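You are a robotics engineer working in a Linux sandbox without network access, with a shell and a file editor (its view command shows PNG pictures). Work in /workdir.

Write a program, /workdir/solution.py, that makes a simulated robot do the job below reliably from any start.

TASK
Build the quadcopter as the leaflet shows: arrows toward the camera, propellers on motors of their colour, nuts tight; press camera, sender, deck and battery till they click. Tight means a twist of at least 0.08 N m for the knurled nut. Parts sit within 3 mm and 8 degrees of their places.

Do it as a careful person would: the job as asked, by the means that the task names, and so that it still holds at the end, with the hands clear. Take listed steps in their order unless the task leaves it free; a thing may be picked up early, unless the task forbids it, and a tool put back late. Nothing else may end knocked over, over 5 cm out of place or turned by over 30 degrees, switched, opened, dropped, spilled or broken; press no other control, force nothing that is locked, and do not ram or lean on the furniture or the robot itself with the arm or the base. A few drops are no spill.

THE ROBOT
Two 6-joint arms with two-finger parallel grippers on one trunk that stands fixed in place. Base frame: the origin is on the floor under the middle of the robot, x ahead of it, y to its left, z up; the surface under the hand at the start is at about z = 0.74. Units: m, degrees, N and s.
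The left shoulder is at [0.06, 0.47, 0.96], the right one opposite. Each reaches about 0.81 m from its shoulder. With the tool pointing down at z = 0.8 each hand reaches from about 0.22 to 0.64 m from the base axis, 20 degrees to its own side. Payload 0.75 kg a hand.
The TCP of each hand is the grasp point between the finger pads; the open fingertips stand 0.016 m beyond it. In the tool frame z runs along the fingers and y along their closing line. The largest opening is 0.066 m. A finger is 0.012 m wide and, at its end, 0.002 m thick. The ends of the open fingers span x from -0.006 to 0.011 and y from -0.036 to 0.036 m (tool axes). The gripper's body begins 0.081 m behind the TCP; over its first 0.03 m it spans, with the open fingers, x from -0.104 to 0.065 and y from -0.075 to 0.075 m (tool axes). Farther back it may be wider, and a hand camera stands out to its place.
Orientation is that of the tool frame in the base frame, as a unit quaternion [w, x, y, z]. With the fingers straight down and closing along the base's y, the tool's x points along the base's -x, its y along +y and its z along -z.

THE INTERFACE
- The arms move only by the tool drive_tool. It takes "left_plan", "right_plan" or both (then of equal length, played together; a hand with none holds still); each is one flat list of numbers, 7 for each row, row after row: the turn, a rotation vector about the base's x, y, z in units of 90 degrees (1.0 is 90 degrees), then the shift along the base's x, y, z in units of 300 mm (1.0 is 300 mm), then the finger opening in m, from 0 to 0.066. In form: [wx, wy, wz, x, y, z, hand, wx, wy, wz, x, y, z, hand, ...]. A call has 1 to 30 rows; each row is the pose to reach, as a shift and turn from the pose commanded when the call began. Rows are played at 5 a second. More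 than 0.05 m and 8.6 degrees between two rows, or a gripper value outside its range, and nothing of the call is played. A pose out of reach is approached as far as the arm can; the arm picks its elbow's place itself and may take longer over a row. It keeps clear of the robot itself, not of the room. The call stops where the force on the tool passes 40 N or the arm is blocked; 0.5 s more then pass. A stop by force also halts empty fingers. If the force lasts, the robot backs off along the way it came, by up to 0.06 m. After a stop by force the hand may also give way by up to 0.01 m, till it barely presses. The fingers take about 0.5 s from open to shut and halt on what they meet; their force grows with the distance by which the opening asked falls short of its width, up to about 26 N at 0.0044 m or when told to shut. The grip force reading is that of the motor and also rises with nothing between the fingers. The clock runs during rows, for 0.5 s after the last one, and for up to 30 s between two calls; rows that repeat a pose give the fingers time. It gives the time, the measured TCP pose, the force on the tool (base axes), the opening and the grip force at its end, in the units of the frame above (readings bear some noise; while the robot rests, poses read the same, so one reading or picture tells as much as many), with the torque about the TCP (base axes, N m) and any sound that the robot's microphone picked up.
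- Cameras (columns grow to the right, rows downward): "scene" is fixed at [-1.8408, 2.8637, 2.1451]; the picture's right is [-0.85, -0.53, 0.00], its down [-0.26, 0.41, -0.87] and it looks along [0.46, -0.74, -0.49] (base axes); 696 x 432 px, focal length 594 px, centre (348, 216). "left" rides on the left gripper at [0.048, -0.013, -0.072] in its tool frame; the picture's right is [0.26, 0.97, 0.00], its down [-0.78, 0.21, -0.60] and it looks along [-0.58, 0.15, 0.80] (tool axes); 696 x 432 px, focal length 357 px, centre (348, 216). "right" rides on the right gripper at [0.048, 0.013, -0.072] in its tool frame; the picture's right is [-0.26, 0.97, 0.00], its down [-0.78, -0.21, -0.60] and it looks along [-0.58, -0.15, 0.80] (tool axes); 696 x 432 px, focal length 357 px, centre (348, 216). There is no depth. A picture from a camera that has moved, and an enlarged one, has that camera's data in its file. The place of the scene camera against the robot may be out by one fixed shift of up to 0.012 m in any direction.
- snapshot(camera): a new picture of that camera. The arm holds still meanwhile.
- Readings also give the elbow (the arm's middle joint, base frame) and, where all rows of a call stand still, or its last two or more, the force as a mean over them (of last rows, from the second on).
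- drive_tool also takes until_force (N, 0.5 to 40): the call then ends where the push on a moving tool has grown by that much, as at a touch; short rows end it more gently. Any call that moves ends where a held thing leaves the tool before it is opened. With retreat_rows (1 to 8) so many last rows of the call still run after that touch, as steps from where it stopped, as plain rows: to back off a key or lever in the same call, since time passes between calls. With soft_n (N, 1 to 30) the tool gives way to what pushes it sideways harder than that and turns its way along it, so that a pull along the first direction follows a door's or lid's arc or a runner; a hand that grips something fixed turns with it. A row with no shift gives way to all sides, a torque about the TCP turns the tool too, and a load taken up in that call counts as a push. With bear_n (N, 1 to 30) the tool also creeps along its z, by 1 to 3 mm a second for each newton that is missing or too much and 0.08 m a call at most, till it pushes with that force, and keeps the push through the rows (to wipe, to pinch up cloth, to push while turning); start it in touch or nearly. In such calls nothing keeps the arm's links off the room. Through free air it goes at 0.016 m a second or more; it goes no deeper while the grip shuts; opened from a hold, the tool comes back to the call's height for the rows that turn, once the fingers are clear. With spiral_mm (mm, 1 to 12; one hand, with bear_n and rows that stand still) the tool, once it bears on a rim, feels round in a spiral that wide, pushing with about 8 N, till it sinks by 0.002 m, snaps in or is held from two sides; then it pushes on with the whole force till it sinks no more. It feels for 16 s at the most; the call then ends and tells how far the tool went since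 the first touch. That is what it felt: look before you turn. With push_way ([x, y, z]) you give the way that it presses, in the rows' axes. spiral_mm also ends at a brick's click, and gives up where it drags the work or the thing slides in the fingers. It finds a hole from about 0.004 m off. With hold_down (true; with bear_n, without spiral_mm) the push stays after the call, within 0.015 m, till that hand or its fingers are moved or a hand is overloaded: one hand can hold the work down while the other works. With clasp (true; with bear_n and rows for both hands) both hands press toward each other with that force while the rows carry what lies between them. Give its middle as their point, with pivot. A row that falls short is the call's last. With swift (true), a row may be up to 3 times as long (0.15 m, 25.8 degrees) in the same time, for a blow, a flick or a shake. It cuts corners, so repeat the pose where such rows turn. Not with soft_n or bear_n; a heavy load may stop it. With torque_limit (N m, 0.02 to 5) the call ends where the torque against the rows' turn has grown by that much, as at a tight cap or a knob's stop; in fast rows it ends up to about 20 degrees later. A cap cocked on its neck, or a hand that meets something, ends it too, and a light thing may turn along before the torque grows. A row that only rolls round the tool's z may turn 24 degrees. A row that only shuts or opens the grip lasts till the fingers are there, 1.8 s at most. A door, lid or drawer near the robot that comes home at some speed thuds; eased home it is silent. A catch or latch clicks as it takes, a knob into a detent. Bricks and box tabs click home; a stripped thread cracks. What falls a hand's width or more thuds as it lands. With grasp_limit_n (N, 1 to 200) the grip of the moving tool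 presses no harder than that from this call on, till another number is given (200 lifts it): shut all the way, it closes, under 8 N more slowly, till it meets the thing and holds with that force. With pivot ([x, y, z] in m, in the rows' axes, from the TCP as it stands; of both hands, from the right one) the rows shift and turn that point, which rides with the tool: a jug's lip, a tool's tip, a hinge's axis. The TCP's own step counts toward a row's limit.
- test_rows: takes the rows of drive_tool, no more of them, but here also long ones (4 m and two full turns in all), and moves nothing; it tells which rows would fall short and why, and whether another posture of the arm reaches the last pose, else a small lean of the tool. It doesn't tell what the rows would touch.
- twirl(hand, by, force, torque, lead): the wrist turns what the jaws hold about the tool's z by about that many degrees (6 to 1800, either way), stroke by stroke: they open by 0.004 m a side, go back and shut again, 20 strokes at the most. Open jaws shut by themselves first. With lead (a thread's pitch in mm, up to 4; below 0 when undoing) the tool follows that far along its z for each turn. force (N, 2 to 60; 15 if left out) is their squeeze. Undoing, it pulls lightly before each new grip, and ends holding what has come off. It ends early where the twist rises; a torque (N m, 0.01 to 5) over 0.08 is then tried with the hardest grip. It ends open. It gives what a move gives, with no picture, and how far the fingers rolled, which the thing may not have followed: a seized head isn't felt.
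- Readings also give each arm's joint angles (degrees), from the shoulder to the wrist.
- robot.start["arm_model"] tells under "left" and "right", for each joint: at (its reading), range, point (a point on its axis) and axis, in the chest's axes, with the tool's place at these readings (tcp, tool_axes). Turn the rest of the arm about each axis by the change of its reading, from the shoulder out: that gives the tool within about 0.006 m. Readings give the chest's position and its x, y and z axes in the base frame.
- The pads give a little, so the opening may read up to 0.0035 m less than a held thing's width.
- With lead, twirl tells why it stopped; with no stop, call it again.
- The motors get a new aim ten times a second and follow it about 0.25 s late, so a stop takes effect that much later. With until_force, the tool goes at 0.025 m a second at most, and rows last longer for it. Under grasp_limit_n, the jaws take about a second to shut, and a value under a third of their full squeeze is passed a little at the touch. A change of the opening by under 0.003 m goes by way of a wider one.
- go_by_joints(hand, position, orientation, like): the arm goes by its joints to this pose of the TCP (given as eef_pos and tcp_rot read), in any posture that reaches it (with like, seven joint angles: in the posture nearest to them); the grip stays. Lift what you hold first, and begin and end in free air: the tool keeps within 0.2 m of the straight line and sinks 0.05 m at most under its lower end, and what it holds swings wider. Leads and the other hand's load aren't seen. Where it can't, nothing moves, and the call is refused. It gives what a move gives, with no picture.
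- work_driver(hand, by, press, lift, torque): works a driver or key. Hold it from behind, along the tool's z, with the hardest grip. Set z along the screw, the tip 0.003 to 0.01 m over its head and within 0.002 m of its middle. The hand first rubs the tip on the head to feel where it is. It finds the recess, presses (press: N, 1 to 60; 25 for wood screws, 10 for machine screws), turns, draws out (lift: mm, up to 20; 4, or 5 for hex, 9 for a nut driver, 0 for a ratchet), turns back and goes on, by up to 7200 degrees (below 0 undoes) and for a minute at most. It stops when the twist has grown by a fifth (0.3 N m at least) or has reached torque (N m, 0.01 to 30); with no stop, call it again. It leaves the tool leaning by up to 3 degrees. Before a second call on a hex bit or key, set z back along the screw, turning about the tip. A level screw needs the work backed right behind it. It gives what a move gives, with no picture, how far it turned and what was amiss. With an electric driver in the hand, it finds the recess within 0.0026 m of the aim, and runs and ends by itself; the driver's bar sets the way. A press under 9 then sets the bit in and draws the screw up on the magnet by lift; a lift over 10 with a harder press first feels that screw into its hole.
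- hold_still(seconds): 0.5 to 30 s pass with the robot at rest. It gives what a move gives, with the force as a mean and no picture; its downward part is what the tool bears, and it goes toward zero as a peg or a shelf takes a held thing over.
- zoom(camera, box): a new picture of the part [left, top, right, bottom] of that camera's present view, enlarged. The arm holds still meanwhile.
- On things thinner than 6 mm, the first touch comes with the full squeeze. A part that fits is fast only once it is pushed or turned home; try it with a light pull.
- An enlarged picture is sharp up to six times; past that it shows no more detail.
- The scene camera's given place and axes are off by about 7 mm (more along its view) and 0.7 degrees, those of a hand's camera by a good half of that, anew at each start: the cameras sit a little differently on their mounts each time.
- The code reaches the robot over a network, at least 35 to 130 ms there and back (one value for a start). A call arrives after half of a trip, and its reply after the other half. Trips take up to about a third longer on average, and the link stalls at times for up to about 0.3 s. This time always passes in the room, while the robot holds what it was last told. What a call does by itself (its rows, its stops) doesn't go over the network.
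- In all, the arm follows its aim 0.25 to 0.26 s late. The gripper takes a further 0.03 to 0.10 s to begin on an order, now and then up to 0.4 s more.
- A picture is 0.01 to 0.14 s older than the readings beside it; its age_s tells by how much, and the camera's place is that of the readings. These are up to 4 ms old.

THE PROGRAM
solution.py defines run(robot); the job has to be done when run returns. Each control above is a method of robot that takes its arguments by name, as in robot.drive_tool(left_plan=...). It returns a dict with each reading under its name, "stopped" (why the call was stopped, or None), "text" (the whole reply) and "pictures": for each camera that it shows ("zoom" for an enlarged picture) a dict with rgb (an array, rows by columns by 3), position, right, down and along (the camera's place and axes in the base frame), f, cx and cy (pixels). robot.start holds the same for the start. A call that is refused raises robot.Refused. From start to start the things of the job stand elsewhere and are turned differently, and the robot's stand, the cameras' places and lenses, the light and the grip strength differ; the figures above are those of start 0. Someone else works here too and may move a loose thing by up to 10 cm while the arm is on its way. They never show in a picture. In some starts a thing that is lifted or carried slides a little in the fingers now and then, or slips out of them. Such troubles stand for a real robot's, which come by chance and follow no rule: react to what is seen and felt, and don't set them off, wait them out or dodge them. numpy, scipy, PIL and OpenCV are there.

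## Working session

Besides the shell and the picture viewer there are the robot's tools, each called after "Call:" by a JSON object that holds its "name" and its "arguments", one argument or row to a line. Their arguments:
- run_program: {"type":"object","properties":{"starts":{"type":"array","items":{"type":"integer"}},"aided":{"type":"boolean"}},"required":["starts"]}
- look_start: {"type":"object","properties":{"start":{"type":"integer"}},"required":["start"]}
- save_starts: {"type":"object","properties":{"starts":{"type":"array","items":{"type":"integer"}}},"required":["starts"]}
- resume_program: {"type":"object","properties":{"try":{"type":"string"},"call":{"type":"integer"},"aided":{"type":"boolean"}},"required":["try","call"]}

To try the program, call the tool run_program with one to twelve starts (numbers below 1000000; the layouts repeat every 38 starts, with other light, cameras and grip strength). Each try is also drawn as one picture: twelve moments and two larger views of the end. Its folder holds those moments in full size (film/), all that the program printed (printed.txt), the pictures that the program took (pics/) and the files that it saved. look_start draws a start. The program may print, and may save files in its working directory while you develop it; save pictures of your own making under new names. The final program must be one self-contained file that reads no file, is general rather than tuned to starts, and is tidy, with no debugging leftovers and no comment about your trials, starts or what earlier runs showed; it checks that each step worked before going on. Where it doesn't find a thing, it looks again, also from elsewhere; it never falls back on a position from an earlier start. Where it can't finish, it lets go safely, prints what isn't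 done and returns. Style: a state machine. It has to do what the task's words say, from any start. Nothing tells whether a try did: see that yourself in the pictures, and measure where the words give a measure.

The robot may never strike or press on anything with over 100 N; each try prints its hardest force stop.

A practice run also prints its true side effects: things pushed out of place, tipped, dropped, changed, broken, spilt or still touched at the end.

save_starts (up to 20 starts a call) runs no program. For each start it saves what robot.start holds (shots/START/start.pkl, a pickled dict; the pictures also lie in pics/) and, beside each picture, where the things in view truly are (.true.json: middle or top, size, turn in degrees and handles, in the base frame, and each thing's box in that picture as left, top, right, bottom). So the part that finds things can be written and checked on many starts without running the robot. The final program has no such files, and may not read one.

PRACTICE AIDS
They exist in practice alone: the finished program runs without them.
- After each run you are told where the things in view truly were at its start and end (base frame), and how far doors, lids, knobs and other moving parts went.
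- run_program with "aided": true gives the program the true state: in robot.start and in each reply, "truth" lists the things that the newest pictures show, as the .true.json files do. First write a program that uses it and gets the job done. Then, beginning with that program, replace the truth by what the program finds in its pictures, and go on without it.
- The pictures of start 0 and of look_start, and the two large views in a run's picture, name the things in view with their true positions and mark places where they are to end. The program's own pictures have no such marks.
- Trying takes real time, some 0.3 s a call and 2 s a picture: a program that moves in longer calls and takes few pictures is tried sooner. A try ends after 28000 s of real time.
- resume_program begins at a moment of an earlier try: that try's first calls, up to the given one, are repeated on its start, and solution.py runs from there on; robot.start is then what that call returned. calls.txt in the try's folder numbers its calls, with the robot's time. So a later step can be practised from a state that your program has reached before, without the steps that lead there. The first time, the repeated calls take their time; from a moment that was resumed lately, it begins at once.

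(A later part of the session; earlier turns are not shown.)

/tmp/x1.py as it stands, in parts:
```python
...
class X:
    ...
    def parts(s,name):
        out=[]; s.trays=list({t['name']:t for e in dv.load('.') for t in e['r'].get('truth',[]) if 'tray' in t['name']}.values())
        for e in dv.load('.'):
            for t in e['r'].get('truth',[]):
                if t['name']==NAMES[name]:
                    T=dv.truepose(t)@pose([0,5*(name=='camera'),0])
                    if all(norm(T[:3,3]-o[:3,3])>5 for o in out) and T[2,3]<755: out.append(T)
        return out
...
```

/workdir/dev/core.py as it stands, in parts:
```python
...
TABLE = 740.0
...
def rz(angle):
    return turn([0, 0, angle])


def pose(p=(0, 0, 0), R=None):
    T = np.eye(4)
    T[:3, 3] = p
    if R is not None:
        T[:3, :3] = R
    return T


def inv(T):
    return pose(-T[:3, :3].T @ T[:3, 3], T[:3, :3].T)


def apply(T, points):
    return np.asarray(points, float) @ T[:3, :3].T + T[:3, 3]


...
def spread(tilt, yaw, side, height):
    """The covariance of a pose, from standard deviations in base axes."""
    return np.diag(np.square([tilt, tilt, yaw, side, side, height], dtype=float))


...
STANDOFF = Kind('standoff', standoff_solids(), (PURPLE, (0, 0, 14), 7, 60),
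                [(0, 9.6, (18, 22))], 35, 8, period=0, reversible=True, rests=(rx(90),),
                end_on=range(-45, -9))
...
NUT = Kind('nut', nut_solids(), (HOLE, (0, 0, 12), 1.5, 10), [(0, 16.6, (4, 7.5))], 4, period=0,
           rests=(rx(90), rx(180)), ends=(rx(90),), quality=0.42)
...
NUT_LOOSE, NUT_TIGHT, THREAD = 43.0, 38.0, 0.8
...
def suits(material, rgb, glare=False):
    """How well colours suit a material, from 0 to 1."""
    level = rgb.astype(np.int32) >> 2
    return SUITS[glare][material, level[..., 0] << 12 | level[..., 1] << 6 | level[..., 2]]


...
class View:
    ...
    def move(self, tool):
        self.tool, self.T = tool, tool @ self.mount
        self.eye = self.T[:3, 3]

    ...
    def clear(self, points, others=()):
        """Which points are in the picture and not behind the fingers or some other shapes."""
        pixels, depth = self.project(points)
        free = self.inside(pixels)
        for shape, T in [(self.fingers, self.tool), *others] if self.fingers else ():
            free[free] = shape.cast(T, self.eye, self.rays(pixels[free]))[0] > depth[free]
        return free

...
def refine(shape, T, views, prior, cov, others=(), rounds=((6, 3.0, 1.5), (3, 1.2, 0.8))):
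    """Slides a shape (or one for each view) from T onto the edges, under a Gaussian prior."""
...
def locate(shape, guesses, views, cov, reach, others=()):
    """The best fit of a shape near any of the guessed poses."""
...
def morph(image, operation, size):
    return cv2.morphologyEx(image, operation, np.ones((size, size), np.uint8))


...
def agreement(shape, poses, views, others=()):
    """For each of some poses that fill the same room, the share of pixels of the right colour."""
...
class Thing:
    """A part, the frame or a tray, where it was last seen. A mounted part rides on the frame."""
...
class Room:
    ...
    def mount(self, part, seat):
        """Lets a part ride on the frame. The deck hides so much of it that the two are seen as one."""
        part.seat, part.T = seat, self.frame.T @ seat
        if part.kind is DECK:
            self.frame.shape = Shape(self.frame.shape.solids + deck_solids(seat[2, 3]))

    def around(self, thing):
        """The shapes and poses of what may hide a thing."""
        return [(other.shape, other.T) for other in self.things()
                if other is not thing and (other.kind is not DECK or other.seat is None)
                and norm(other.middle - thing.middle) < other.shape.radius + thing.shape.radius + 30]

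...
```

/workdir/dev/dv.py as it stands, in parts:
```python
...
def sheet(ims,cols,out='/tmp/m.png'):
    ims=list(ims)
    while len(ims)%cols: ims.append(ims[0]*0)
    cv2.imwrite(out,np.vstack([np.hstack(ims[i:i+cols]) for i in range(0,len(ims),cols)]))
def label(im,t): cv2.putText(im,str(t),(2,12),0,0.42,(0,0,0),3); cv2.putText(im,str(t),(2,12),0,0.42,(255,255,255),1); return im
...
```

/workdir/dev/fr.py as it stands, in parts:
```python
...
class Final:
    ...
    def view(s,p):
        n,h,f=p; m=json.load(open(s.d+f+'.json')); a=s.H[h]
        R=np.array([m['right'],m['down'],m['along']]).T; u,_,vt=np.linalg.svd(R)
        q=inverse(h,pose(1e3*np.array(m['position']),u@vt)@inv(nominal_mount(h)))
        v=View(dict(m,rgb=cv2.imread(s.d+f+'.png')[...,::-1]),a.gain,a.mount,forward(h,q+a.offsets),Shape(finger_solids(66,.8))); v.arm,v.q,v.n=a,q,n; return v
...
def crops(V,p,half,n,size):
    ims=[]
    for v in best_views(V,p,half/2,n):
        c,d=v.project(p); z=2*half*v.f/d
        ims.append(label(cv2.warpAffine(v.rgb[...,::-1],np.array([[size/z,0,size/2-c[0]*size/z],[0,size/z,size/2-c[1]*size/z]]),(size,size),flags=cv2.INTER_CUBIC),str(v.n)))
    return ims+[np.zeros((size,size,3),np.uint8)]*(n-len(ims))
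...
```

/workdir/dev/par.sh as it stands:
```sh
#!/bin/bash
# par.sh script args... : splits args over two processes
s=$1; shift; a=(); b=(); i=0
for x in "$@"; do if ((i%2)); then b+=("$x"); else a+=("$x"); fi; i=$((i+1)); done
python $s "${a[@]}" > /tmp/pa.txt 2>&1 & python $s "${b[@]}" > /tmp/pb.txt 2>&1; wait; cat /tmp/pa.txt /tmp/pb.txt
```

Call:
{"name": "run_program", "arguments": {
  "starts": [212,213,214,215,216,217,218,219,220,221,222,223]
}}

```text
start 212: the program ran to its end; ended at 1425 s after 1173 calls; force stops 0; side effects: none; picture: runs/041_start212/film.png
truly, at the start (base frame, m): quadcopter frame middle [0.465, -0.089, 0.763], turned -82.0 degrees; red power board middle [0.36, 0.165, 0.754], turned 0.0 degrees; orange stack spacer middle [0.43, 0.165, 0.753], turned -90.0 degrees; blue flight board middle [0.5, 0.165, 0.754], turned -90.0 degrees; purple standoff middle [0.389, 0.259, 0.758], turned -95.0 degrees; purple standoff middle [0.538, 0.194, 0.758], turned -106.0 degrees; purple standoff middle [0.359, 0.078, 0.754], turned -2.0 degrees; blue propeller middle [0.356, -0.38, 0.756], turned -84.0 degrees; green propeller middle [0.488, -0.38, 0.756], turned -95.0 degrees; blue propeller middle [0.554, -0.38, 0.756], turned -86.0 degrees; green propeller middle [0.422, -0.38, 0.756], turned -97.0 degrees; silver video sender middle [0.603, 0.025, 0.762], turned -95.0 degrees; top deck middle [0.511, 0.336, 0.755], turned -85.0 degrees; yellow flight battery middle [0.518, 0.081, 0.755], turned 91.0 degrees; knurled nut middle [0.616, -0.153, 0.746], turned 91.0 degrees; knurled nut middle [0.616, -0.391, 0.746], turned 147.0 degrees
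truly, at the end (base frame, m): quadcopter frame middle [0.383, -0.014, 0.763], turned -89.0 degrees; red power board middle [0.384, -0.014, 0.754], turned -90.0 degrees; orange stack spacer middle [0.383, -0.014, 0.759], turned -180.0 degrees; blue flight board middle [0.383, -0.014, 0.765], turned -89.0 degrees; purple standoff middle [0.337, 0.003, 0.765], turned -124.0 degrees; purple standoff middle [0.429, 0.004, 0.765], turned -172.0 degrees; purple standoff middle [0.429, -0.03, 0.765], turned -4.0 degrees; blue propeller middle [0.466, -0.095, 0.774], turned -89.0 degrees; green propeller middle [0.464, 0.069, 0.774], turned 90.0 degrees; blue propeller middle [0.301, 0.067, 0.774], turned -90.0 degrees; green propeller middle [0.302, -0.097, 0.774], turned -90.0 degrees; white flight camera middle [0.314, -0.014, 0.761], turned -89.0 degrees; silver video sender middle [0.447, -0.013, 0.773], turned 90.0 degrees; top deck middle [0.383, -0.014, 0.785], turned 90.0 degrees; yellow flight battery middle [0.383, -0.014, 0.797], turned 90.0 degrees; knurled nut middle [0.465, 0.069, 0.784], turned 124.0 degrees
The camera has clicked.
The sender has clicked.
GRASP: the fingers did not get round the deck
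GRASP: the fingers shut to 44.1 mm on the deck
The deck has clicked.
CARRY: the green propeller slipped out of the fingers
A nut is tight at 0.15 N m.
A nut is tight at 0.17 N m.
A nut is tight at 0.14 N m.
A nut is tight at 0.18 N m.
The battery has clicked.
The quadcopter is built.

start 213: the program ran to its end; ended at 1267 s after 1051 calls; force stops 0; side effects: none; picture: runs/041_start213/film.png
truly, at the start (base frame, m): quadcopter frame middle [0.418, -0.026, 0.763], turned -89.0 degrees; red power board middle [0.35, 0.22, 0.754], turned -2.0 degrees; orange stack spacer middle [0.42, 0.218, 0.753], turned -92.0 degrees; blue flight board middle [0.49, 0.215, 0.754], turned -92.0 degrees; purple standoff middle [0.315, 0.309, 0.758], turned 35.0 degrees; purple standoff middle [0.412, 0.106, 0.754], turned -134.0 degrees; purple standoff middle [0.263, 0.334, 0.754], turned -89.0 degrees; purple standoff middle [0.578, 0.242, 0.758], turned -153.0 degrees; blue propeller middle [0.349, -0.326, 0.756], turned -87.0 degrees; green propeller middle [0.481, -0.333, 0.756], turned -98.0 degrees; blue propeller middle [0.547, -0.336, 0.756], turned -89.0 degrees; green propeller middle [0.415, -0.329, 0.756], turned -100.0 degrees; white flight camera middle [0.544, 0.208, 0.754], turned -154.0 degrees; silver video sender middle [0.547, 0.003, 0.762], turned -15.0 degrees; top deck middle [0.505, 0.359, 0.757], turned -92.0 degrees; yellow flight battery middle [0.513, 0.284, 0.759], turned -92.0 degrees
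truly, at the end (base frame, m): quadcopter frame middle [0.368, -0.002, 0.763], turned -91.0 degrees; red power board middle [0.368, -0.001, 0.754], turned -91.0 degrees; orange stack spacer middle [0.368, -0.001, 0.759], turned 179.0 degrees; blue flight board middle [0.368, -0.001, 0.765], turned -91.0 degrees; purple standoff middle [0.323, 0.016, 0.765], turned 170.0 degrees; purple standoff middle [0.414, 0.015, 0.765], turned 176.0 degrees; blue propeller middle [0.449, -0.085, 0.774], turned -91.0 degrees; green propeller middle [0.451, 0.079, 0.774], turned -91.0 degrees; blue propeller middle [0.287, 0.082, 0.774], turned 90.0 degrees; green propeller middle [0.285, -0.082, 0.774], turned -90.0 degrees; white flight camera middle [0.299, -0.001, 0.761], turned -90.0 degrees; silver video sender middle [0.432, -0.002, 0.773], turned -93.0 degrees; top deck middle [0.368, -0.002, 0.785], turned -91.0 degrees; yellow flight battery middle [0.368, -0.002, 0.797], turned -91.0 degrees; knurled nut middle [0.449, -0.085, 0.784], turned -80.0 degrees; knurled nut middle [0.285, -0.082, 0.784], turned -151.0 degrees
GRASP: the camera is not where it was
The camera has clicked.
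The sender has clicked.
INSPECT: the standoff is not where it was
The deck has clicked.
A nut is tight at 0.20 N m.
A nut is tight at 0.13 N m.
A nut is tight at 0.14 N m.
A nut is tight at 0.15 N m.
The battery has clicked.
The quadcopter is built.

start 214: the program ran to its end; ended at 1497 s after 1285 calls; force stops 1, the hardest at 44 N; side effects: none; picture: runs/041_start214/film.png
truly, at the start (base frame, m): quadcopter frame middle [0.492, 0.045, 0.763], turned -81.0 degrees; red power board middle [0.36, 0.265, 0.754], turned 0.0 degrees; orange stack spacer middle [0.43, 0.265, 0.753], turned -90.0 degrees; blue flight board middle [0.5, 0.265, 0.754], turned -90.0 degrees; purple standoff middle [0.605, 0.185, 0.754], turned 149.0 degrees; purple standoff middle [0.613, 0.241, 0.754], turned 35.0 degrees; purple standoff middle [0.413, 0.348, 0.758], turned 11.0 degrees; blue propeller middle [0.356, -0.28, 0.756], turned -84.0 degrees; green propeller middle [0.488, -0.28, 0.756], turned -95.0 degrees; blue propeller middle [0.554, -0.28, 0.756], turned -86.0 degrees; green propeller middle [0.422, -0.28, 0.756], turned -97.0 degrees; silver video sender middle [0.481, 0.512, 0.762], turned -163.0 degrees; top deck middle [0.51, 0.41, 0.757], turned -90.0 degrees; yellow flight battery middle [0.55, 0.334, 0.759], turned -5.0 degrees; knurled nut middle [0.434, -0.097, 0.746], turned -142.0 degrees; knurled nut middle [0.278, -0.33, 0.746], turned -54.0 degrees
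truly, at the end (base frame, m): quadcopter frame middle [0.366, 0.028, 0.763], turned 179.0 degrees; red power board middle [0.365, 0.028, 0.754], turned 178.0 degrees; orange stack spacer middle [0.365, 0.028, 0.759], turned 88.0 degrees; blue flight board middle [0.365, 0.028, 0.765], turned 178.0 degrees; purple standoff middle [0.347, -0.018, 0.765], turned -84.0 degrees; purple standoff middle [0.381, -0.019, 0.765], turned 8.0 degrees; purple standoff middle [0.35, 0.074, 0.765], turned -172.0 degrees; blue propeller middle [0.45, 0.107, 0.774], turned -3.0 degrees; green propeller middle [0.445, -0.057, 0.774], turned 178.0 degrees; blue propeller middle [0.282, -0.052, 0.774], turned 179.0 degrees; green propeller middle [0.286, 0.112, 0.774], turned -2.0 degrees; white flight camera middle [0.367, 0.097, 0.761], turned 180.0 degrees; silver video sender middle [0.364, -0.036, 0.773], turned -1.0 degrees; top deck middle [0.366, 0.028, 0.785], turned -2.0 degrees; yellow flight battery middle [0.366, 0.028, 0.797], turned 178.0 degrees; knurled nut middle [0.45, 0.108, 0.784], turned 67.0 degrees
CARRY: the frame slipped out of the fingers
The camera has clicked.
The sender has clicked.
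The deck has clicked.
A nut is tight at 0.16 N m.
A nut is tight at 0.19 N m.
A nut is tight at 0.14 N m.
A nut is tight at 0.13 N m.
CARRY: the battery slipped out of the fingers
GRASP: the fingers shut to 29.4 mm on the battery
GRASP: the fingers shut to 29.4 mm on the battery
GRASP: the fingers shut to 29.4 mm on the battery
GRASP: the fingers shut to 29.4 mm on the battery
GRASP: the fingers shut to 29.4 mm on the battery
GRASP: the battery is not where it was
SET_DOWN: stopped in row 4 (right hand): the force on the tool passed its limit at 44 N (the readings are from after the stop); the commanded pose is now the measured one
There is no way to fit the battery as things lie.
GRASP: the fingers did not get round the battery
The battery has clicked.
The quadcopter is built.

start 215: the program ran to its end; ended at 1267 s after 1064 calls; force stops 0; side effects: none; picture: runs/041_start215/film.png
truly, at the start (base frame, m): quadcopter frame middle [0.47, -0.062, 0.763], turned 178.0 degrees; red power board middle [0.36, 0.165, 0.754], turned 0.0 degrees; orange stack spacer middle [0.43, 0.165, 0.753], turned -90.0 degrees; blue flight board middle [0.5, 0.165, 0.754], turned -90.0 degrees; purple standoff middle [0.347, 0.335, 0.758], turned 25.0 degrees; purple standoff middle [0.507, 0.069, 0.754], turned -118.0 degrees; purple standoff middle [0.293, 0.137, 0.754], turned -179.0 degrees; blue propeller middle [0.356, -0.38, 0.756], turned -84.0 degrees; green propeller middle [0.488, -0.38, 0.756], turned -95.0 degrees; blue propeller middle [0.554, -0.38, 0.756], turned -86.0 degrees; green propeller middle [0.422, -0.38, 0.756], turned -97.0 degrees; white flight camera middle [0.421, 0.31, 0.754], turned 180.0 degrees; silver video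 sender middle [0.461, 0.069, 0.762], turned -45.0 degrees; top deck middle [0.51, 0.31, 0.757], turned -90.0 degrees; yellow flight battery middle [0.52, 0.235, 0.759], turned -90.0 degrees; knurled nut middle [0.616, -0.164, 0.746], turned -36.0 degrees
truly, at the end (base frame, m): quadcopter frame middle [0.364, -0.017, 0.763], turned -91.0 degrees; red power board middle [0.364, -0.017, 0.754], turned -91.0 degrees; orange stack spacer middle [0.364, -0.018, 0.759], turned -91.0 degrees; blue flight board middle [0.364, -0.018, 0.765], turned -91.0 degrees; purple standoff middle [0.319, 0.001, 0.765], turned -122.0 degrees; purple standoff middle [0.411, -0.001, 0.765], turned 10.0 degrees; purple standoff middle [0.41, -0.035, 0.765], turned -80.0 degrees; blue propeller middle [0.444, -0.101, 0.774], turned -92.0 degrees; green propeller middle [0.448, 0.063, 0.774], turned -92.0 degrees; blue propeller middle [0.284, 0.066, 0.774], turned -92.0 degrees; green propeller middle [0.28, -0.097, 0.774], turned -91.0 degrees; white flight camera middle [0.295, -0.015, 0.761], turned -92.0 degrees; silver video sender middle [0.428, -0.019, 0.773], turned -91.0 degrees; top deck middle [0.364, -0.017, 0.785], turned -91.0 degrees; yellow flight battery middle [0.364, -0.017, 0.797], turned -91.0 degrees; knurled nut middle [0.448, 0.063, 0.784], turned -8.0 degrees
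CARRY: the spacer slipped out of the fingers
The camera has clicked.
The sender has clicked.
The deck has clicked.
GRASP: the fingers shut to 0.0 mm on the green propeller
A nut is tight at 0.15 N m.
A nut is tight at 0.16 N m.
A nut is tight at 0.16 N m.
A nut is tight at 0.15 N m.
The battery has clicked.
The quadcopter is built.

start 216: the program ran to its end; ended at 1447 s after 1233 calls; force stops 0; side effects: none; picture: runs/041_start216/film.png
truly, at the start (base frame, m): quadcopter frame middle [0.5, 0.022, 0.763], turned -2.0 degrees; red power board middle [0.36, 0.265, 0.754], turned 0.0 degrees; orange stack spacer middle [0.43, 0.265, 0.753], turned -90.0 degrees; blue flight board middle [0.5, 0.265, 0.754], turned -90.0 degrees; purple standoff middle [0.413, 0.381, 0.758], turned 42.0 degrees; purple standoff middle [0.302, 0.09, 0.754], turned 81.0 degrees; purple standoff middle [0.464, 0.306, 0.758], turned -176.0 degrees; blue propeller middle [0.377, -0.306, 0.756], turned -84.0 degrees; green propeller middle [0.509, -0.305, 0.756], turned -95.0 degrees; blue propeller middle [0.575, -0.305, 0.756], turned -86.0 degrees; green propeller middle [0.443, -0.306, 0.756], turned -97.0 degrees; white flight camera middle [0.403, 0.323, 0.754], turned 100.0 degrees; silver video sender middle [0.577, 0.153, 0.762], turned 82.0 degrees; top deck middle [0.51, 0.41, 0.757], turned -90.0 degrees; yellow flight battery middle [0.569, 0.312, 0.759], turned 12.0 degrees; knurled nut middle [0.612, -0.234, 0.75], turned -135.0 degrees
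truly, at the end (base frame, m): quadcopter frame middle [0.392, -0.015, 0.763], turned 4.0 degrees; red power board middle [0.392, -0.015, 0.754], turned 4.0 degrees; orange stack spacer middle [0.392, -0.015, 0.759], turned -86.0 degrees; blue flight board middle [0.392, -0.015, 0.765], turned 4.0 degrees; purple standoff middle [0.406, 0.032, 0.765], turned 55.0 degrees; purple standoff middle [0.412, -0.059, 0.765], turned -101.0 degrees; purple standoff middle [0.372, 0.03, 0.765], turned -126.0 degrees; blue propeller middle [0.317, -0.103, 0.774], turned 6.0 degrees; blue propeller middle [0.468, 0.073, 0.774], turned -176.0 degrees; green propeller middle [0.48, -0.09, 0.774], turned -176.0 degrees; white flight camera middle [0.397, -0.084, 0.761], turned 4.0 degrees; silver video sender middle [0.387, 0.049, 0.773], turned 4.0 degrees; top deck middle [0.392, -0.015, 0.785], turned -176.0 degrees; yellow flight battery middle [0.392, -0.015, 0.797], turned 4.0 degrees; knurled nut middle [0.468, 0.073, 0.784], turned -60.0 degrees; knurled nut middle [0.316, -0.103, 0.784], turned 127.0 degrees
The camera has clicked.
The sender has clicked.
CARRY: the deck slipped out of the fingers
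CARRY: the deck slipped out of the fingers
The deck has clicked.
INSERT: the green propeller does not go in
A nut is tight at 0.15 N m.
A nut is tight at 0.15 N m.
A nut is tight at 0.14 N m.
A nut is tight at 0.16 N m.
The battery has clicked.
A nut is tight at 0.14 N m.
A nut is tight at 0.12 N m.
The quadcopter is built.

start 217: the program ran to its end; ended at 1315 s after 1164 calls; force stops 0; side effects: none; picture: runs/041_start217/film.png
truly, at the start (base frame, m): quadcopter frame middle [0.467, -0.176, 0.763], turned -167.0 degrees; red power board middle [0.36, 0.065, 0.754], turned 0.0 degrees; orange stack spacer middle [0.43, 0.065, 0.753], turned -90.0 degrees; blue flight board middle [0.5, 0.065, 0.754], turned -90.0 degrees; purple standoff middle [0.524, -0.034, 0.754], turned -146.0 degrees; purple standoff middle [0.362, -0.024, 0.754], turned 165.0 degrees; purple standoff middle [0.355, 0.254, 0.758], turned -146.0 degrees; blue propeller middle [0.348, -0.49, 0.756], turned -83.0 degrees; green propeller middle [0.48, -0.487, 0.756], turned -94.0 degrees; blue propeller middle [0.546, -0.486, 0.756], turned -85.0 degrees; green propeller middle [0.414, -0.489, 0.756], turned -96.0 degrees; silver video sender middle [0.479, -0.036, 0.747], turned -2.0 degrees; top deck middle [0.377, 0.132, 0.75], turned 103.0 degrees; yellow flight battery middle [0.52, 0.135, 0.759], turned -90.0 degrees; knurled nut middle [0.629, -0.31, 0.746], turned -137.0 degrees; knurled nut middle [0.606, -0.034, 0.746], turned -76.0 degrees
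truly, at the end (base frame, m): quadcopter frame middle [0.401, -0.196, 0.763], turned -52.0 degrees; red power board middle [0.401, -0.197, 0.754], turned -52.0 degrees; orange stack spacer middle [0.401, -0.197, 0.759], turned -142.0 degrees; blue flight board middle [0.401, -0.197, 0.765], turned -52.0 degrees; purple standoff middle [0.427, -0.155, 0.765], turned 9.0 degrees; purple standoff middle [0.354, -0.211, 0.765], turned -25.0 degrees; purple standoff middle [0.375, -0.238, 0.765], turned -95.0 degrees; purple standoff middle [0.448, -0.181, 0.765], turned 136.0 degrees; blue propeller middle [0.286, -0.182, 0.774], turned -52.0 degrees; green propeller middle [0.415, -0.081, 0.774], turned -52.0 degrees; blue propeller middle [0.516, -0.21, 0.774], turned -51.0 degrees; green propeller middle [0.387, -0.312, 0.774], turned 128.0 degrees; white flight camera middle [0.346, -0.239, 0.761], turned -52.0 degrees; silver video sender middle [0.451, -0.157, 0.773], turned -52.0 degrees; top deck middle [0.401, -0.196, 0.785], turned -52.0 degrees; yellow flight battery middle [0.401, -0.196, 0.797], turned 128.0 degrees
GRASP: the flight board is not where it was
The camera has clicked.
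The sender has clicked.
The deck holds against a pull.
A nut is tight at 0.19 N m.
A nut is tight at 0.15 N m.
A nut is tight at 0.14 N m.
A nut is tight at 0.20 N m.
The battery has clicked.
The quadcopter is built.

start 218: the program ran to its end; ended at 1260 s after 1039 calls; force stops 0; side effects: none; picture: runs/041_start218/film.png
truly, at the start (base frame, m): quadcopter frame middle [0.489, -0.041, 0.763], turned -92.0 degrees; red power board middle [0.36, 0.215, 0.754], turned 0.0 degrees; orange stack spacer middle [0.43, 0.215, 0.753], turned -90.0 degrees; blue flight board middle [0.5, 0.215, 0.754], turned -90.0 degrees; purple standoff middle [0.318, 0.299, 0.758], turned 99.0 degrees; purple standoff middle [0.37, 0.44, 0.745], turned 180.0 degrees; purple standoff middle [0.347, 0.082, 0.754], turned -134.0 degrees; purple standoff middle [0.613, 0.18, 0.754], turned 98.0 degrees; blue propeller middle [0.358, -0.339, 0.756], turned -84.0 degrees; green propeller middle [0.49, -0.339, 0.756], turned -95.0 degrees; blue propeller middle [0.556, -0.339, 0.756], turned -86.0 degrees; green propeller middle [0.424, -0.339, 0.756], turned -97.0 degrees; white flight camera middle [0.423, 0.366, 0.754], turned 89.0 degrees; silver video sender middle [0.274, 0.346, 0.762], turned 86.0 degrees; top deck middle [0.51, 0.36, 0.757], turned -90.0 degrees; yellow flight battery middle [0.412, 0.29, 0.759], turned 87.0 degrees
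truly, at the end (base frame, m): quadcopter frame middle [0.363, 0.014, 0.763], turned -92.0 degrees; red power board middle [0.363, 0.014, 0.754], turned -93.0 degrees; orange stack spacer middle [0.364, 0.014, 0.759], turned 178.0 degrees; blue flight board middle [0.364, 0.014, 0.765], turned -92.0 degrees; purple standoff middle [0.408, -0.005, 0.765], turned 19.0 degrees; purple standoff middle [0.318, 0.032, 0.765], turned -138.0 degrees; purple standoff middle [0.41, 0.028, 0.765], turned 57.0 degrees; blue propeller middle [0.442, -0.072, 0.774], turned -92.0 degrees; green propeller middle [0.449, 0.092, 0.774], turned -92.0 degrees; blue propeller middle [0.285, 0.099, 0.774], turned -92.0 degrees; green propeller middle [0.278, -0.065, 0.774], turned -92.0 degrees; white flight camera middle [0.294, 0.017, 0.761], turned -92.0 degrees; silver video sender middle [0.427, 0.011, 0.773], turned -92.0 degrees; top deck middle [0.363, 0.014, 0.785], turned -92.0 degrees; yellow flight battery middle [0.363, 0.014, 0.797], turned 88.0 degrees; knurled nut middle [0.442, -0.072, 0.784], turned 69.0 degrees
The camera has clicked.
The sender has clicked.
The deck has clicked.
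A nut is tight at 0.15 N m.
A nut is tight at 0.16 N m.
A nut is tight at 0.16 N m.
A nut is tight at 0.17 N m.
The battery has clicked.
The quadcopter is built.

start 219: the program ran to its end; ended at 1176 s after 1034 calls; force stops 0; side effects: none; picture: runs/041_start219/film.png
truly, at the start (base frame, m): quadcopter frame middle [0.464, 0.019, 0.763], turned 99.0 degrees; red power board middle [0.367, 0.219, 0.754], turned -2.0 degrees; orange stack spacer middle [0.437, 0.216, 0.753], turned -92.0 degrees; blue flight board middle [0.507, 0.213, 0.754], turned -92.0 degrees; purple standoff middle [0.389, 0.449, 0.754], turned -59.0 degrees; blue propeller middle [0.362, -0.286, 0.756], turned -85.0 degrees; green propeller middle [0.494, -0.288, 0.756], turned -96.0 degrees; blue propeller middle [0.56, -0.288, 0.756], turned -87.0 degrees; green propeller middle [0.428, -0.287, 0.756], turned -98.0 degrees; white flight camera middle [0.303, -0.001, 0.75], turned -145.0 degrees; silver video sender middle [0.381, 0.402, 0.766], turned 54.0 degrees; top deck middle [0.523, 0.358, 0.757], turned -92.0 degrees; yellow flight battery middle [0.618, -0.012, 0.755], turned 0.0 degrees; knurled nut middle [0.607, -0.081, 0.746], turned -121.0 degrees; knurled nut middle [0.525, -0.163, 0.75], turned -87.0 degrees; knurled nut middle [0.292, -0.223, 0.746], turned 50.0 degrees
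truly, at the end (base frame, m): quadcopter frame middle [0.354, -0.007, 0.763], turned -1.0 degrees; red power board middle [0.354, -0.007, 0.754], turned -1.0 degrees; orange stack spacer middle [0.354, -0.008, 0.759], turned 179.0 degrees; blue flight board middle [0.354, -0.008, 0.765], turned -1.0 degrees; purple standoff middle [0.337, -0.053, 0.765], turned -23.0 degrees; purple standoff middle [0.37, -0.053, 0.765], turned 51.0 degrees; purple standoff middle [0.337, 0.038, 0.765], turned -22.0 degrees; blue propeller middle [0.271, -0.089, 0.774], turned 180.0 degrees; green propeller middle [0.273, 0.075, 0.774], turned 179.0 degrees; blue propeller middle [0.437, 0.073, 0.774], turned 0.0 degrees; green propeller middle [0.435, -0.09, 0.774], turned 178.0 degrees; white flight camera middle [0.353, -0.076, 0.761], turned -1.0 degrees; silver video sender middle [0.354, 0.057, 0.773], turned 179.0 degrees; top deck middle [0.354, -0.007, 0.785], turned 179.0 degrees; yellow flight battery middle [0.354, -0.007, 0.797], turned -1.0 degrees; knurled nut middle [0.437, 0.074, 0.784], turned -114.0 degrees
The camera has clicked.
The sender has clicked.
The deck has clicked.
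A nut is tight at 0.14 N m.
A nut is tight at 0.14 N m.
APPROACH: the nut is not where it was
A nut is tight at 0.14 N m.
A nut is tight at 0.15 N m.
The battery has clicked.
The quadcopter is built.

start 220: the program ran to its end; ended at 1214 s after 1087 calls; force stops 0; side effects: none; picture: runs/041_start220/film.png
truly, at the start (base frame, m): quadcopter frame middle [0.508, 0.051, 0.763], turned 80.0 degrees; red power board middle [0.36, 0.265, 0.754], turned 0.0 degrees; orange stack spacer middle [0.43, 0.265, 0.753], turned -90.0 degrees; blue flight board middle [0.5, 0.265, 0.754], turned -90.0 degrees; purple standoff middle [0.578, 0.482, 0.754], turned -62.0 degrees; purple standoff middle [0.332, 0.182, 0.754], turned 90.0 degrees; purple standoff middle [0.337, 0.054, 0.754], turned -138.0 degrees; blue propeller middle [0.385, -0.298, 0.756], turned -84.0 degrees; green propeller middle [0.517, -0.298, 0.756], turned -95.0 degrees; blue propeller middle [0.583, -0.299, 0.756], turned -86.0 degrees; green propeller middle [0.451, -0.298, 0.756], turned -97.0 degrees; white flight camera middle [0.432, 0.346, 0.754], turned -25.0 degrees; silver video sender middle [0.442, 0.484, 0.762], turned 37.0 degrees; top deck middle [0.51, 0.41, 0.757], turned -90.0 degrees; yellow flight battery middle [0.573, 0.3, 0.759], turned 162.0 degrees; knurled nut middle [0.356, -0.009, 0.746], turned 151.0 degrees
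truly, at the end (base frame, m): quadcopter frame middle [0.383, -0.017, 0.763], turned 89.0 degrees; red power board middle [0.383, -0.017, 0.754], turned 89.0 degrees; orange stack spacer middle [0.383, -0.017, 0.759], turned -91.0 degrees; blue flight board middle [0.383, -0.017, 0.765], turned 89.0 degrees; purple standoff middle [0.429, 0.0, 0.765], turned 167.0 degrees; purple standoff middle [0.337, 0.001, 0.765], turned -47.0 degrees; purple standoff middle [0.429, -0.033, 0.765], turned -168.0 degrees; blue propeller middle [0.464, -0.099, 0.774], turned 90.0 degrees; green propeller middle [0.3, -0.097, 0.774], turned -91.0 degrees; blue propeller middle [0.302, 0.066, 0.774], turned 89.0 degrees; green propeller middle [0.466, 0.064, 0.774], turned 89.0 degrees; white flight camera middle [0.452, -0.017, 0.761], turned 88.0 degrees; silver video sender middle [0.319, -0.016, 0.773], turned 90.0 degrees; top deck middle [0.383, -0.017, 0.785], turned -91.0 degrees; yellow flight battery middle [0.383, -0.017, 0.797], turned 89.0 degrees; knurled nut middle [0.3, -0.098, 0.784], turned 174.0 degrees
The camera has clicked.
The sender has clicked.
The deck has clicked.
A nut is tight at 0.14 N m.
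A nut is tight at 0.14 N m.
A nut is tight at 0.16 N m.
A nut is tight at 0.16 N m.
The battery has clicked.
The quadcopter is built.

start 221: the program ran to its end; ended at 1358 s after 1203 calls; force stops 0; side effects: none; picture: runs/041_start221/film.png
truly, at the start (base frame, m): quadcopter frame middle [0.4, -0.055, 0.763], turned 40.0 degrees; red power board middle [0.36, 0.165, 0.754], turned 0.0 degrees; orange stack spacer middle [0.43, 0.165, 0.753], turned -90.0 degrees; blue flight board middle [0.5, 0.165, 0.754], turned -90.0 degrees; purple standoff middle [0.484, 0.248, 0.758], turned 163.0 degrees; purple standoff middle [0.613, 0.114, 0.754], turned -89.0 degrees; purple standoff middle [0.533, 0.222, 0.758], turned 4.0 degrees; purple standoff middle [0.572, 0.091, 0.754], turned 174.0 degrees; blue propeller middle [0.357, -0.377, 0.756], turned -82.0 degrees; green propeller middle [0.489, -0.372, 0.756], turned -93.0 degrees; blue propeller middle [0.555, -0.37, 0.756], turned -84.0 degrees; white flight camera middle [0.568, 0.381, 0.75], turned -174.0 degrees; silver video sender middle [0.402, 0.408, 0.747], turned 10.0 degrees; top deck middle [0.528, 0.329, 0.756], turned 92.0 degrees; yellow flight battery middle [0.475, 0.433, 0.755], turned -147.0 degrees; knurled nut middle [0.591, -0.036, 0.746], turned -46.0 degrees
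truly, at the end (base frame, m): quadcopter frame middle [0.358, 0.005, 0.763], turned -93.0 degrees; red power board middle [0.358, 0.005, 0.754], turned -93.0 degrees; orange stack spacer middle [0.358, 0.005, 0.759], turned 177.0 degrees; blue flight board middle [0.358, 0.005, 0.765], turned -93.0 degrees; purple standoff middle [0.313, 0.024, 0.765], turned 134.0 degrees; purple standoff middle [0.403, -0.015, 0.765], turned -66.0 degrees; purple standoff middle [0.405, 0.019, 0.765], turned 153.0 degrees; blue propeller middle [0.435, -0.082, 0.774], turned -93.0 degrees; green propeller middle [0.444, 0.082, 0.774], turned -93.0 degrees; blue propeller middle [0.281, 0.091, 0.774], turned 87.0 degrees; green propeller middle [0.272, -0.072, 0.774], turned -93.0 degrees; white flight camera middle [0.289, 0.009, 0.761], turned -93.0 degrees; silver video sender middle [0.422, 0.001, 0.773], turned 87.0 degrees; top deck middle [0.358, 0.005, 0.785], turned 87.0 degrees; yellow flight battery middle [0.358, 0.005, 0.797], turned -93.0 degrees; knurled nut middle [0.444, 0.082, 0.784], turned -44.0 degrees
PULL: the camera does not click
PULL: the camera does not click
INSPECT: the camera is not where it was
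The camera has clicked.
PULL: the sender does not click
The sender has clicked.
CARRY: the deck slipped out of the fingers
The deck has clicked.
A nut is tight at 0.14 N m.
A nut is tight at 0.17 N m.
A nut is tight at 0.16 N m.
A nut is tight at 0.18 N m.
The battery has clicked.
The quadcopter is built.

start 222: the program ran to its end; ended at 1443 s after 1171 calls; force stops 0; side effects: none; picture: runs/041_start222/film.png
truly, at the start (base frame, m): quadcopter frame middle [0.558, 0.036, 0.763], turned -87.0 degrees; red power board middle [0.397, 0.289, 0.754], turned -8.0 degrees; orange stack spacer middle [0.467, 0.28, 0.753], turned -98.0 degrees; blue flight board middle [0.536, 0.271, 0.754], turned -98.0 degrees; purple standoff middle [0.418, 0.527, 0.754], turned -14.0 degrees; purple standoff middle [0.61, 0.223, 0.758], turned 110.0 degrees; blue propeller middle [0.406, -0.28, 0.756], turned -84.0 degrees; green propeller middle [0.538, -0.28, 0.756], turned -95.0 degrees; blue propeller middle [0.604, -0.28, 0.756], turned -86.0 degrees; green propeller middle [0.472, -0.28, 0.756], turned -97.0 degrees; white flight camera middle [0.627, 0.272, 0.754], turned 176.0 degrees; silver video sender middle [0.355, 0.096, 0.762], turned -123.0 degrees; top deck middle [0.565, 0.413, 0.757], turned -98.0 degrees; yellow flight battery middle [0.565, 0.338, 0.759], turned -98.0 degrees; knurled nut middle [0.38, -0.066, 0.746], turned -26.0 degrees; knurled nut middle [0.34, -0.219, 0.746], turned 49.0 degrees
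truly, at the end (base frame, m): quadcopter frame middle [0.464, 0.034, 0.763], turned 37.0 degrees; red power board middle [0.464, 0.033, 0.754], turned 37.0 degrees; orange stack spacer middle [0.464, 0.033, 0.759], turned 127.0 degrees; blue flight board middle [0.464, 0.033, 0.765], turned 37.0 degrees; purple standoff middle [0.479, -0.013, 0.765], turned -120.0 degrees; purple standoff middle [0.423, 0.06, 0.765], turned 58.0 degrees; blue propeller middle [0.481, 0.148, 0.774], turned -142.0 degrees; green propeller middle [0.349, 0.05, 0.774], turned 38.0 degrees; blue propeller middle [0.448, -0.081, 0.774], turned 37.0 degrees; green propeller middle [0.579, 0.017, 0.774], turned 38.0 degrees; white flight camera middle [0.505, -0.021, 0.761], turned 36.0 degrees; silver video sender middle [0.426, 0.085, 0.773], turned -143.0 degrees; top deck middle [0.464, 0.034, 0.785], turned 37.0 degrees; yellow flight battery middle [0.464, 0.034, 0.797], turned -143.0 degrees; knurled nut middle [0.448, -0.081, 0.784], turned -28.0 degrees; knurled nut middle [0.579, 0.017, 0.784], turned 166.0 degrees
CARRY: the frame slipped out of the fingers
CARRY: the frame slipped out of the fingers
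The camera has clicked.
The sender has clicked.
The deck has clicked.
A nut is tight at 0.12 N m.
A nut is tight at 0.13 N m.
A nut is tight at 0.20 N m.
A nut is tight at 0.17 N m.
The battery has clicked.
The quadcopter is built.

start 223: the program ran to its end; ended at 1212 s after 1066 calls; force stops 0; side effects: none; picture: runs/041_start223/film.png
truly, at the start (base frame, m): quadcopter frame middle [0.497, -0.04, 0.763], turned -100.0 degrees; red power board middle [0.36, 0.165, 0.754], turned 0.0 degrees; orange stack spacer middle [0.43, 0.165, 0.753], turned -90.0 degrees; blue flight board middle [0.5, 0.165, 0.754], turned -90.0 degrees; purple standoff middle [0.545, 0.244, 0.758], turned -112.0 degrees; purple standoff middle [0.294, 0.122, 0.754], turned 75.0 degrees; purple standoff middle [0.291, 0.177, 0.754], turned 108.0 degrees; blue propeller middle [0.373, -0.413, 0.756], turned -74.0 degrees; green propeller middle [0.503, -0.39, 0.756], turned -85.0 degrees; blue propeller middle [0.568, -0.379, 0.756], turned -76.0 degrees; green propeller middle [0.438, -0.402, 0.756], turned -87.0 degrees; white flight camera middle [0.318, 0.005, 0.75], turned 138.0 degrees; silver video sender middle [0.452, 0.411, 0.762], turned -73.0 degrees; top deck middle [0.51, 0.31, 0.757], turned -90.0 degrees; yellow flight battery middle [0.466, 0.246, 0.759], turned -71.0 degrees; knurled nut middle [0.33, -0.182, 0.746], turned 31.0 degrees
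truly, at the end (base frame, m): quadcopter frame middle [0.375, -0.007, 0.763], turned 179.0 degrees; red power board middle [0.375, -0.006, 0.754], turned 179.0 degrees; orange stack spacer middle [0.374, -0.006, 0.759], turned 89.0 degrees; blue flight board middle [0.374, -0.006, 0.765], turned 179.0 degrees; purple standoff middle [0.359, 0.04, 0.765], turned -129.0 degrees; purple standoff middle [0.357, -0.052, 0.765], turned -151.0 degrees; purple standoff middle [0.39, -0.053, 0.765], turned 20.0 degrees; blue propeller middle [0.291, -0.087, 0.774], turned -1.0 degrees; green propeller middle [0.455, -0.09, 0.774], turned -1.0 degrees; blue propeller middle [0.458, 0.074, 0.774], turned -1.0 degrees; green propeller middle [0.294, 0.077, 0.774], turned 179.0 degrees; white flight camera middle [0.376, 0.062, 0.761], turned 179.0 degrees; silver video sender middle [0.374, -0.071, 0.773], turned 179.0 degrees; top deck middle [0.375, -0.007, 0.785], turned -1.0 degrees; yellow flight battery middle [0.375, -0.007, 0.797], turned 179.0 degrees; knurled nut middle [0.455, -0.09, 0.784], turned 25.0 degrees
The camera has clicked.
The sender has clicked.
CARRY: the deck slipped out of the fingers
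The deck has clicked.
A nut is tight at 0.17 N m.
A nut is tight at 0.12 N m.
A nut is tight at 0.16 N m.
A nut is tight at 0.12 N m.
The battery has clicked.
The quadcopter is built.
```

```bash
cd /workdir/dev; cat fr.py | cut -c1-250; for s in 212 216; do ls ../runs/041_start$s/pics/*.png | wc -l; ls ../runs/041_start$s/pics/*.png | sort -V | tail -5 | xargs -n1 basename | tr '\n' ' '; done
```

```text
"""replay of FINAL-build runs from pics/ only. Final(run).views(a,b); .job after first survey"""
from dv import *
import json,core,time
class Stub:
    def __init__(s):
        s.start={'stopped':None}
        for h,a,p in (('left',[15.8,5.2,0,93.5,0,82.2,15.7],[.4257,.3665,1.0086]),('right',[53.3,22.5,0,67.5,.1,91,53],[.3385,-.0958,1.0149])):
            s.start.update({h+'_joint angles':a,h+'_eef_pos':p,h+'_width':.066,h+'_contact_force':[0,0,0],h+'_wrist_torque':[0,0,0]})
class Final:
    def __init__(s,run):
        s.d='/workdir/runs/'+run+'/pics/'; s.job=j=Job(Stub()); s.H={h.hand:h for h in j.hands}
        s.P=sorted((int(f.split('_')[0]),f.split('_')[1][:-4],f[:-4]) for f in os.listdir(s.d) if f.endswith('png') and 'scene' not in f)
        for n,h,f in s.P[:2]: s.H[h].gain=white_balance(cv2.imread(s.d+f+'.png')[...,::-1])
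        s.P=s.P[2:]; V=[s.view(p) for p in s.P[:34]]
        for k,h in enumerate(j.hands):
            h.mount=find_mount(h.hand,V[11*k:11*k+11])
            for v in V[11*k:11*k+11]: j.calibrate_on(h.placed(v))
        for v in V[22:]: j.calibrate_on(v.arm.placed(v))
        s.first=[v.arm.placed(v) for v in V]; j.room.survey(s.first); s.room=j.room
    def view(s,p):
        n,h,f=p; m=json.load(open(s.d+f+'.json')); a=s.H[h]
        R=np.array([m['right'],m['down'],m['along']]).T; u,_,vt=np.linalg.svd(R)
        q=inverse(h,pose(1e3*np.array(m['position']),u@vt)@inv(nominal_mount(h)))
        v=View(dict(m,rgb=cv2.imread(s.d+f+'.png')[...,::-1]),a.gain,a.mount,forward(h,q+a.offsets),Shape(finger_solids(66,.8))); v.arm,v.q,v.n=a,q,n; return v
    def views(s,a,b): return [s.view(p) for p in s.P if a<=p[0]<=b]
def crops(V,p,half,n,size):
    ims=[]
    for v in best_views(V,p,half/2,n):
        c,d=v.project(p); z=2*half*v.f/d
        ims.append(label(cv2.warpAffine(v.rgb[...,::-1],np.array([[size/z,0,size/2-c[0]*size/z],[0,size/z,size/2-c[1]*size/z]]),(size,size),flags=cv2.INTER_CUBIC),str(v.n)))
    return ims+[np.zeros((size,size,3),np.uint8)]*(n-len(ims))
def verbose(least=0.3):
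    fp=core.fit_part
    def fp2(kind,point,marked,views,*a):
        f=fp(kind,point,marked,views,*a)
        if f.quality>least: print('  ',kind.name,marked,point.round(),'->',apply(f.T,kind.shape.middle).round(),f'q{f.quality:.2f} s{f.support:.0f} m{f.merit:.2f} tilt {tilt_of(f.T):.0f}')
        return f
    core.fit_part=fp2
389
1222_left.png 1224_left.png 1226_left.png 1229_right.png 1231_right.png 387
1274_left.png 1284_left.png 1286_left.png 1289_right.png 1291_right.png 
```

```bash
cd /workdir/dev; cat > t_end.py <<'EOF'
"""t_end.py RUN_startS:x:y:yaw (true end pose of the frame, mm/deg): measures nuts' heights, blades, standoffs in the last pictures; crops -> /tmp/end_<run>.png"""
from fr import *
for a in sys.argv[1:]:
    run,x,y,yaw=a.split(':'); F=Final(run); job,room=F.job,F.room; fr=room.frame; T0=pose([float(x),float(y),TABLE],rz(float(yaw))); fr.T=T0
    for st in job.steps:
        p=Thing(st.kind.shape,T0,st.kind); room.parts.append(p); st.part=p
        if st.kind is NUT: st.seat=pose([*st.seat[:2,3],NUT_TIGHT])
        room.mount(p,st.seat)
    V=[]
    for p in F.P[-4:]:
        v=F.view(p); f=locate(fr.shape,[T0],[v],spread(1,2,8,3),10,room.around(fr))
        if f.quality>.25: v.move(T0@inv(f.T)@v.tool); V.append(v)
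    out=[]; ims=[]
    for st in job.steps:
        p=st.part; o=room.around(p)
        if st.kind is NUT:
            f=refine(NUT.shape,p.T,V,p.T,spread(.5,1,.5,4),o); out.append(f'nut dz{(f.T-p.T)[2,3]:+.1f} q{f.quality:.2f}')
        if st.kind is STANDOFF:
            P=apply(p.T,[(4.7*np.cos(k),4.7*np.sin(k),z) for k in range(12) for z in range(2,27,3)]); c=[v.clear(P,o).mean() for v in V]; v=V[np.argmax(c)]
            out.append(f'so {agreement(p.shape,[p.T],[v],o)[0]:.2f}@{max(c):.1f}'); ims+=crops([v],p.middle,24,1,76)
    for st in job.steps:
        if st.kind is NUT: ims+=crops(V,st.part.middle,20,1,76)
    big=crops(V,fr.middle,150,1,228)[0]; row=np.zeros((228,228*2,3),np.uint8); row[:,:228]=label(big,'      '+run[9:])
    for i,im in enumerate(ims): row[76*(i//3):76*(i//3+1),228+76*(i%3):228+76*(i%3+1)]=im
    cv2.imwrite(f'/tmp/end_{run}.png',row); print(run,len(V),*out,flush=True)
EOF
./par.sh t_end.py 041_start212:383:-14:-89 041_start213:368:-2:-91 041_start214:366:28:179 041_start215:364:-17:-91 041_start216:392:-15:4 041_start217:401:-196:-52 041_start218:363:14:-92 041_start219:354:-7:-1 041_start220:383:-17:89 041_start221:358:5:-93 041_start222:464:34:37 041_start223:375:-7:179 2>&1 | sort | cut -c1-200 | head -20; python - <<'EOF'
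import cv2,glob,numpy as np
I=[cv2.imread(f) for f in sorted(glob.glob('/tmp/end_041*.png'))]
cv2.imwrite('/tmp/m.png',np.vstack([np.hstack(I[i:i+3]) for i in range(0,12,3)]))
EOF
```

```text
041_start212 4 so 0.73@0.6 so 0.67@0.6 so 0.78@0.6 so 0.87@0.7 nut dz-0.1 q0.87 nut dz-0.1 q0.73 nut dz+0.4 q0.67 nut dz+0.3 q0.75
041_start213 4 so 0.97@0.6 so 0.58@0.4 so 0.07@0.0 so 0.88@0.7 nut dz+0.6 q0.61 nut dz-0.2 q0.64 nut dz+0.6 q0.58 nut dz+0.8 q0.72
041_start214 4 so 0.83@0.7 so 0.77@0.5 so 0.88@0.6 so 0.82@0.7 nut dz+1.3 q0.70 nut dz+0.4 q0.79 nut dz-0.3 q0.69 nut dz-0.3 q0.79
041_start215 4 so 0.93@0.7 so 0.38@0.2 so 0.65@0.0 so 0.85@0.7 nut dz+0.4 q0.75 nut dz+0.1 q0.75 nut dz+0.3 q0.80 nut dz+0.2 q0.77
041_start216 4 so 0.54@0.2 so 0.88@0.7 so 0.89@0.6 so 0.43@0.1 nut dz-0.3 q0.76 nut dz-0.5 q0.72 nut dz+0.5 q0.73 nut dz+1.0 q0.74
041_start217 4 so 0.75@0.9 so 0.83@0.8 so 0.76@0.7 so 0.92@0.8 nut dz+0.1 q0.85 nut dz+0.3 q0.74 nut dz+0.2 q0.71 nut dz+0.1 q0.76
041_start218 4 so 0.95@0.6 so 0.72@0.4 so 0.41@0.1 so 0.82@0.7 nut dz-0.2 q0.77 nut dz+0.1 q0.78 nut dz+1.0 q0.63 nut dz+0.4 q0.73
041_start219 4 so 0.85@0.7 so 0.24@0.1 so 0.32@0.2 so 0.85@0.7 nut dz-0.1 q0.64 nut dz+0.6 q0.76 nut dz+0.9 q0.81 nut dz-0.2 q0.79
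041_start220 4 so 0.94@0.6 so 0.97@0.7 so 0.73@0.6 so 0.46@0.5 nut dz-0.1 q0.60 nut dz-0.3 q0.77 nut dz+0.5 q0.81 nut dz+0.9 q0.64
041_start221 4 so 0.91@0.6 so 0.59@0.3 so 0.45@0.1 so 0.89@0.7 nut dz+0.3 q0.79 nut dz+0.4 q0.79 nut dz+0.6 q0.78 nut dz+0.3 q0.77
041_start222 4 so 0.77@0.7 so 0.75@0.4 so 0.02@0.1 so 0.88@0.8 nut dz+0.2 q0.66 nut dz+0.4 q0.77 nut dz+0.5 q0.71 nut dz+0.2 q0.77
041_start223 4 so 0.58@0.2 so 0.82@0.7 so 0.83@0.7 so 0.11@0.1 nut dz+0.9 q0.78 nut dz-0.2 q0.73 nut dz-0.0 q0.66 nut dz+1.2 q0.67
```

View /tmp/m.png

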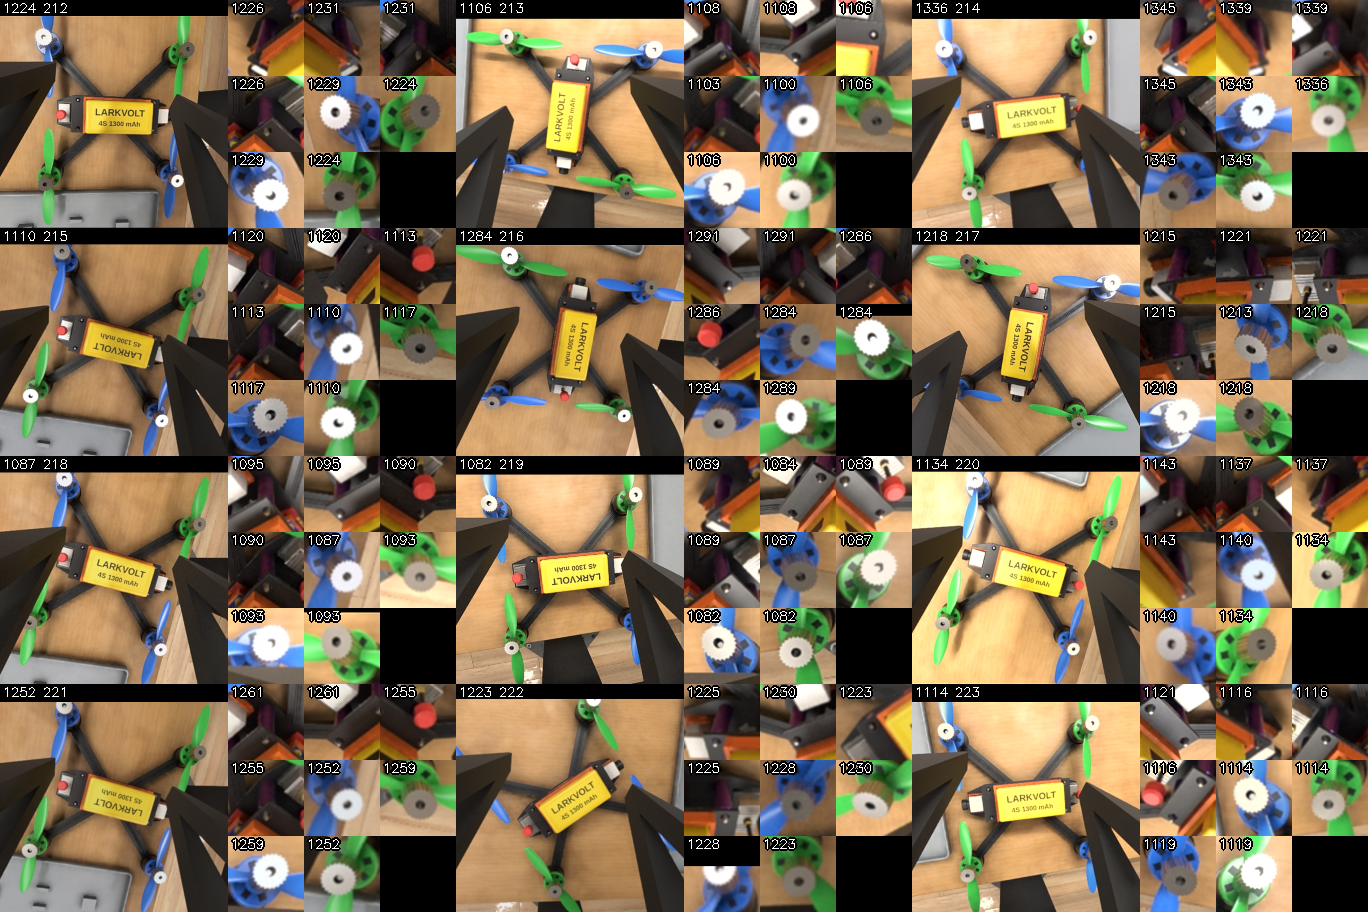

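```bash
cd /workdir/dev; cat > t_so.py <<'EOF'
"""t_so.py RUN: last picture with four standoff tops in each try -> /tmp/m.png"""
from dv import *
ims=[]
for d in sorted(glob.glob(f'/workdir/runs/{sys.argv[1]}_*')):
    P=sorted((int(os.path.basename(f).split('_')[0]),f) for f in glob.glob(d+'/pics/*.png') if 'scene' not in f); im0=np.zeros((220,220,3),np.uint8)
    for n,f in P[::-1]:
        if not 300<n<750: continue
        im=cv2.imread(f); m=morph(np.uint8(suits(PURPLE,cv2.blur(im,(3,3))[...,::-1])>.5),cv2.MORPH_CLOSE,5); k,l,st,c=cv2.connectedComponentsWithStats(m); big=[i for i in range(1,k) if st[i,4]>150]
        if len(big)==4 and np.ptp(c[big],axis=0).min()>40:
            mid=(c[big].min(0)+c[big].max(0))/2; z=np.ptp(c[big],axis=0).max()+110
            im0=label(cv2.warpAffine(im,np.array([[220/z,0,110-mid[0]*220/z],[0,220/z,110-mid[1]*220/z]]),(220,220),flags=cv2.INTER_AREA),f'{d[-3:]} #{n}'); break
    ims.append(im0)
sheet(ims,6)
EOF
python t_so.py 041 | head
```

```text
(no output)
```

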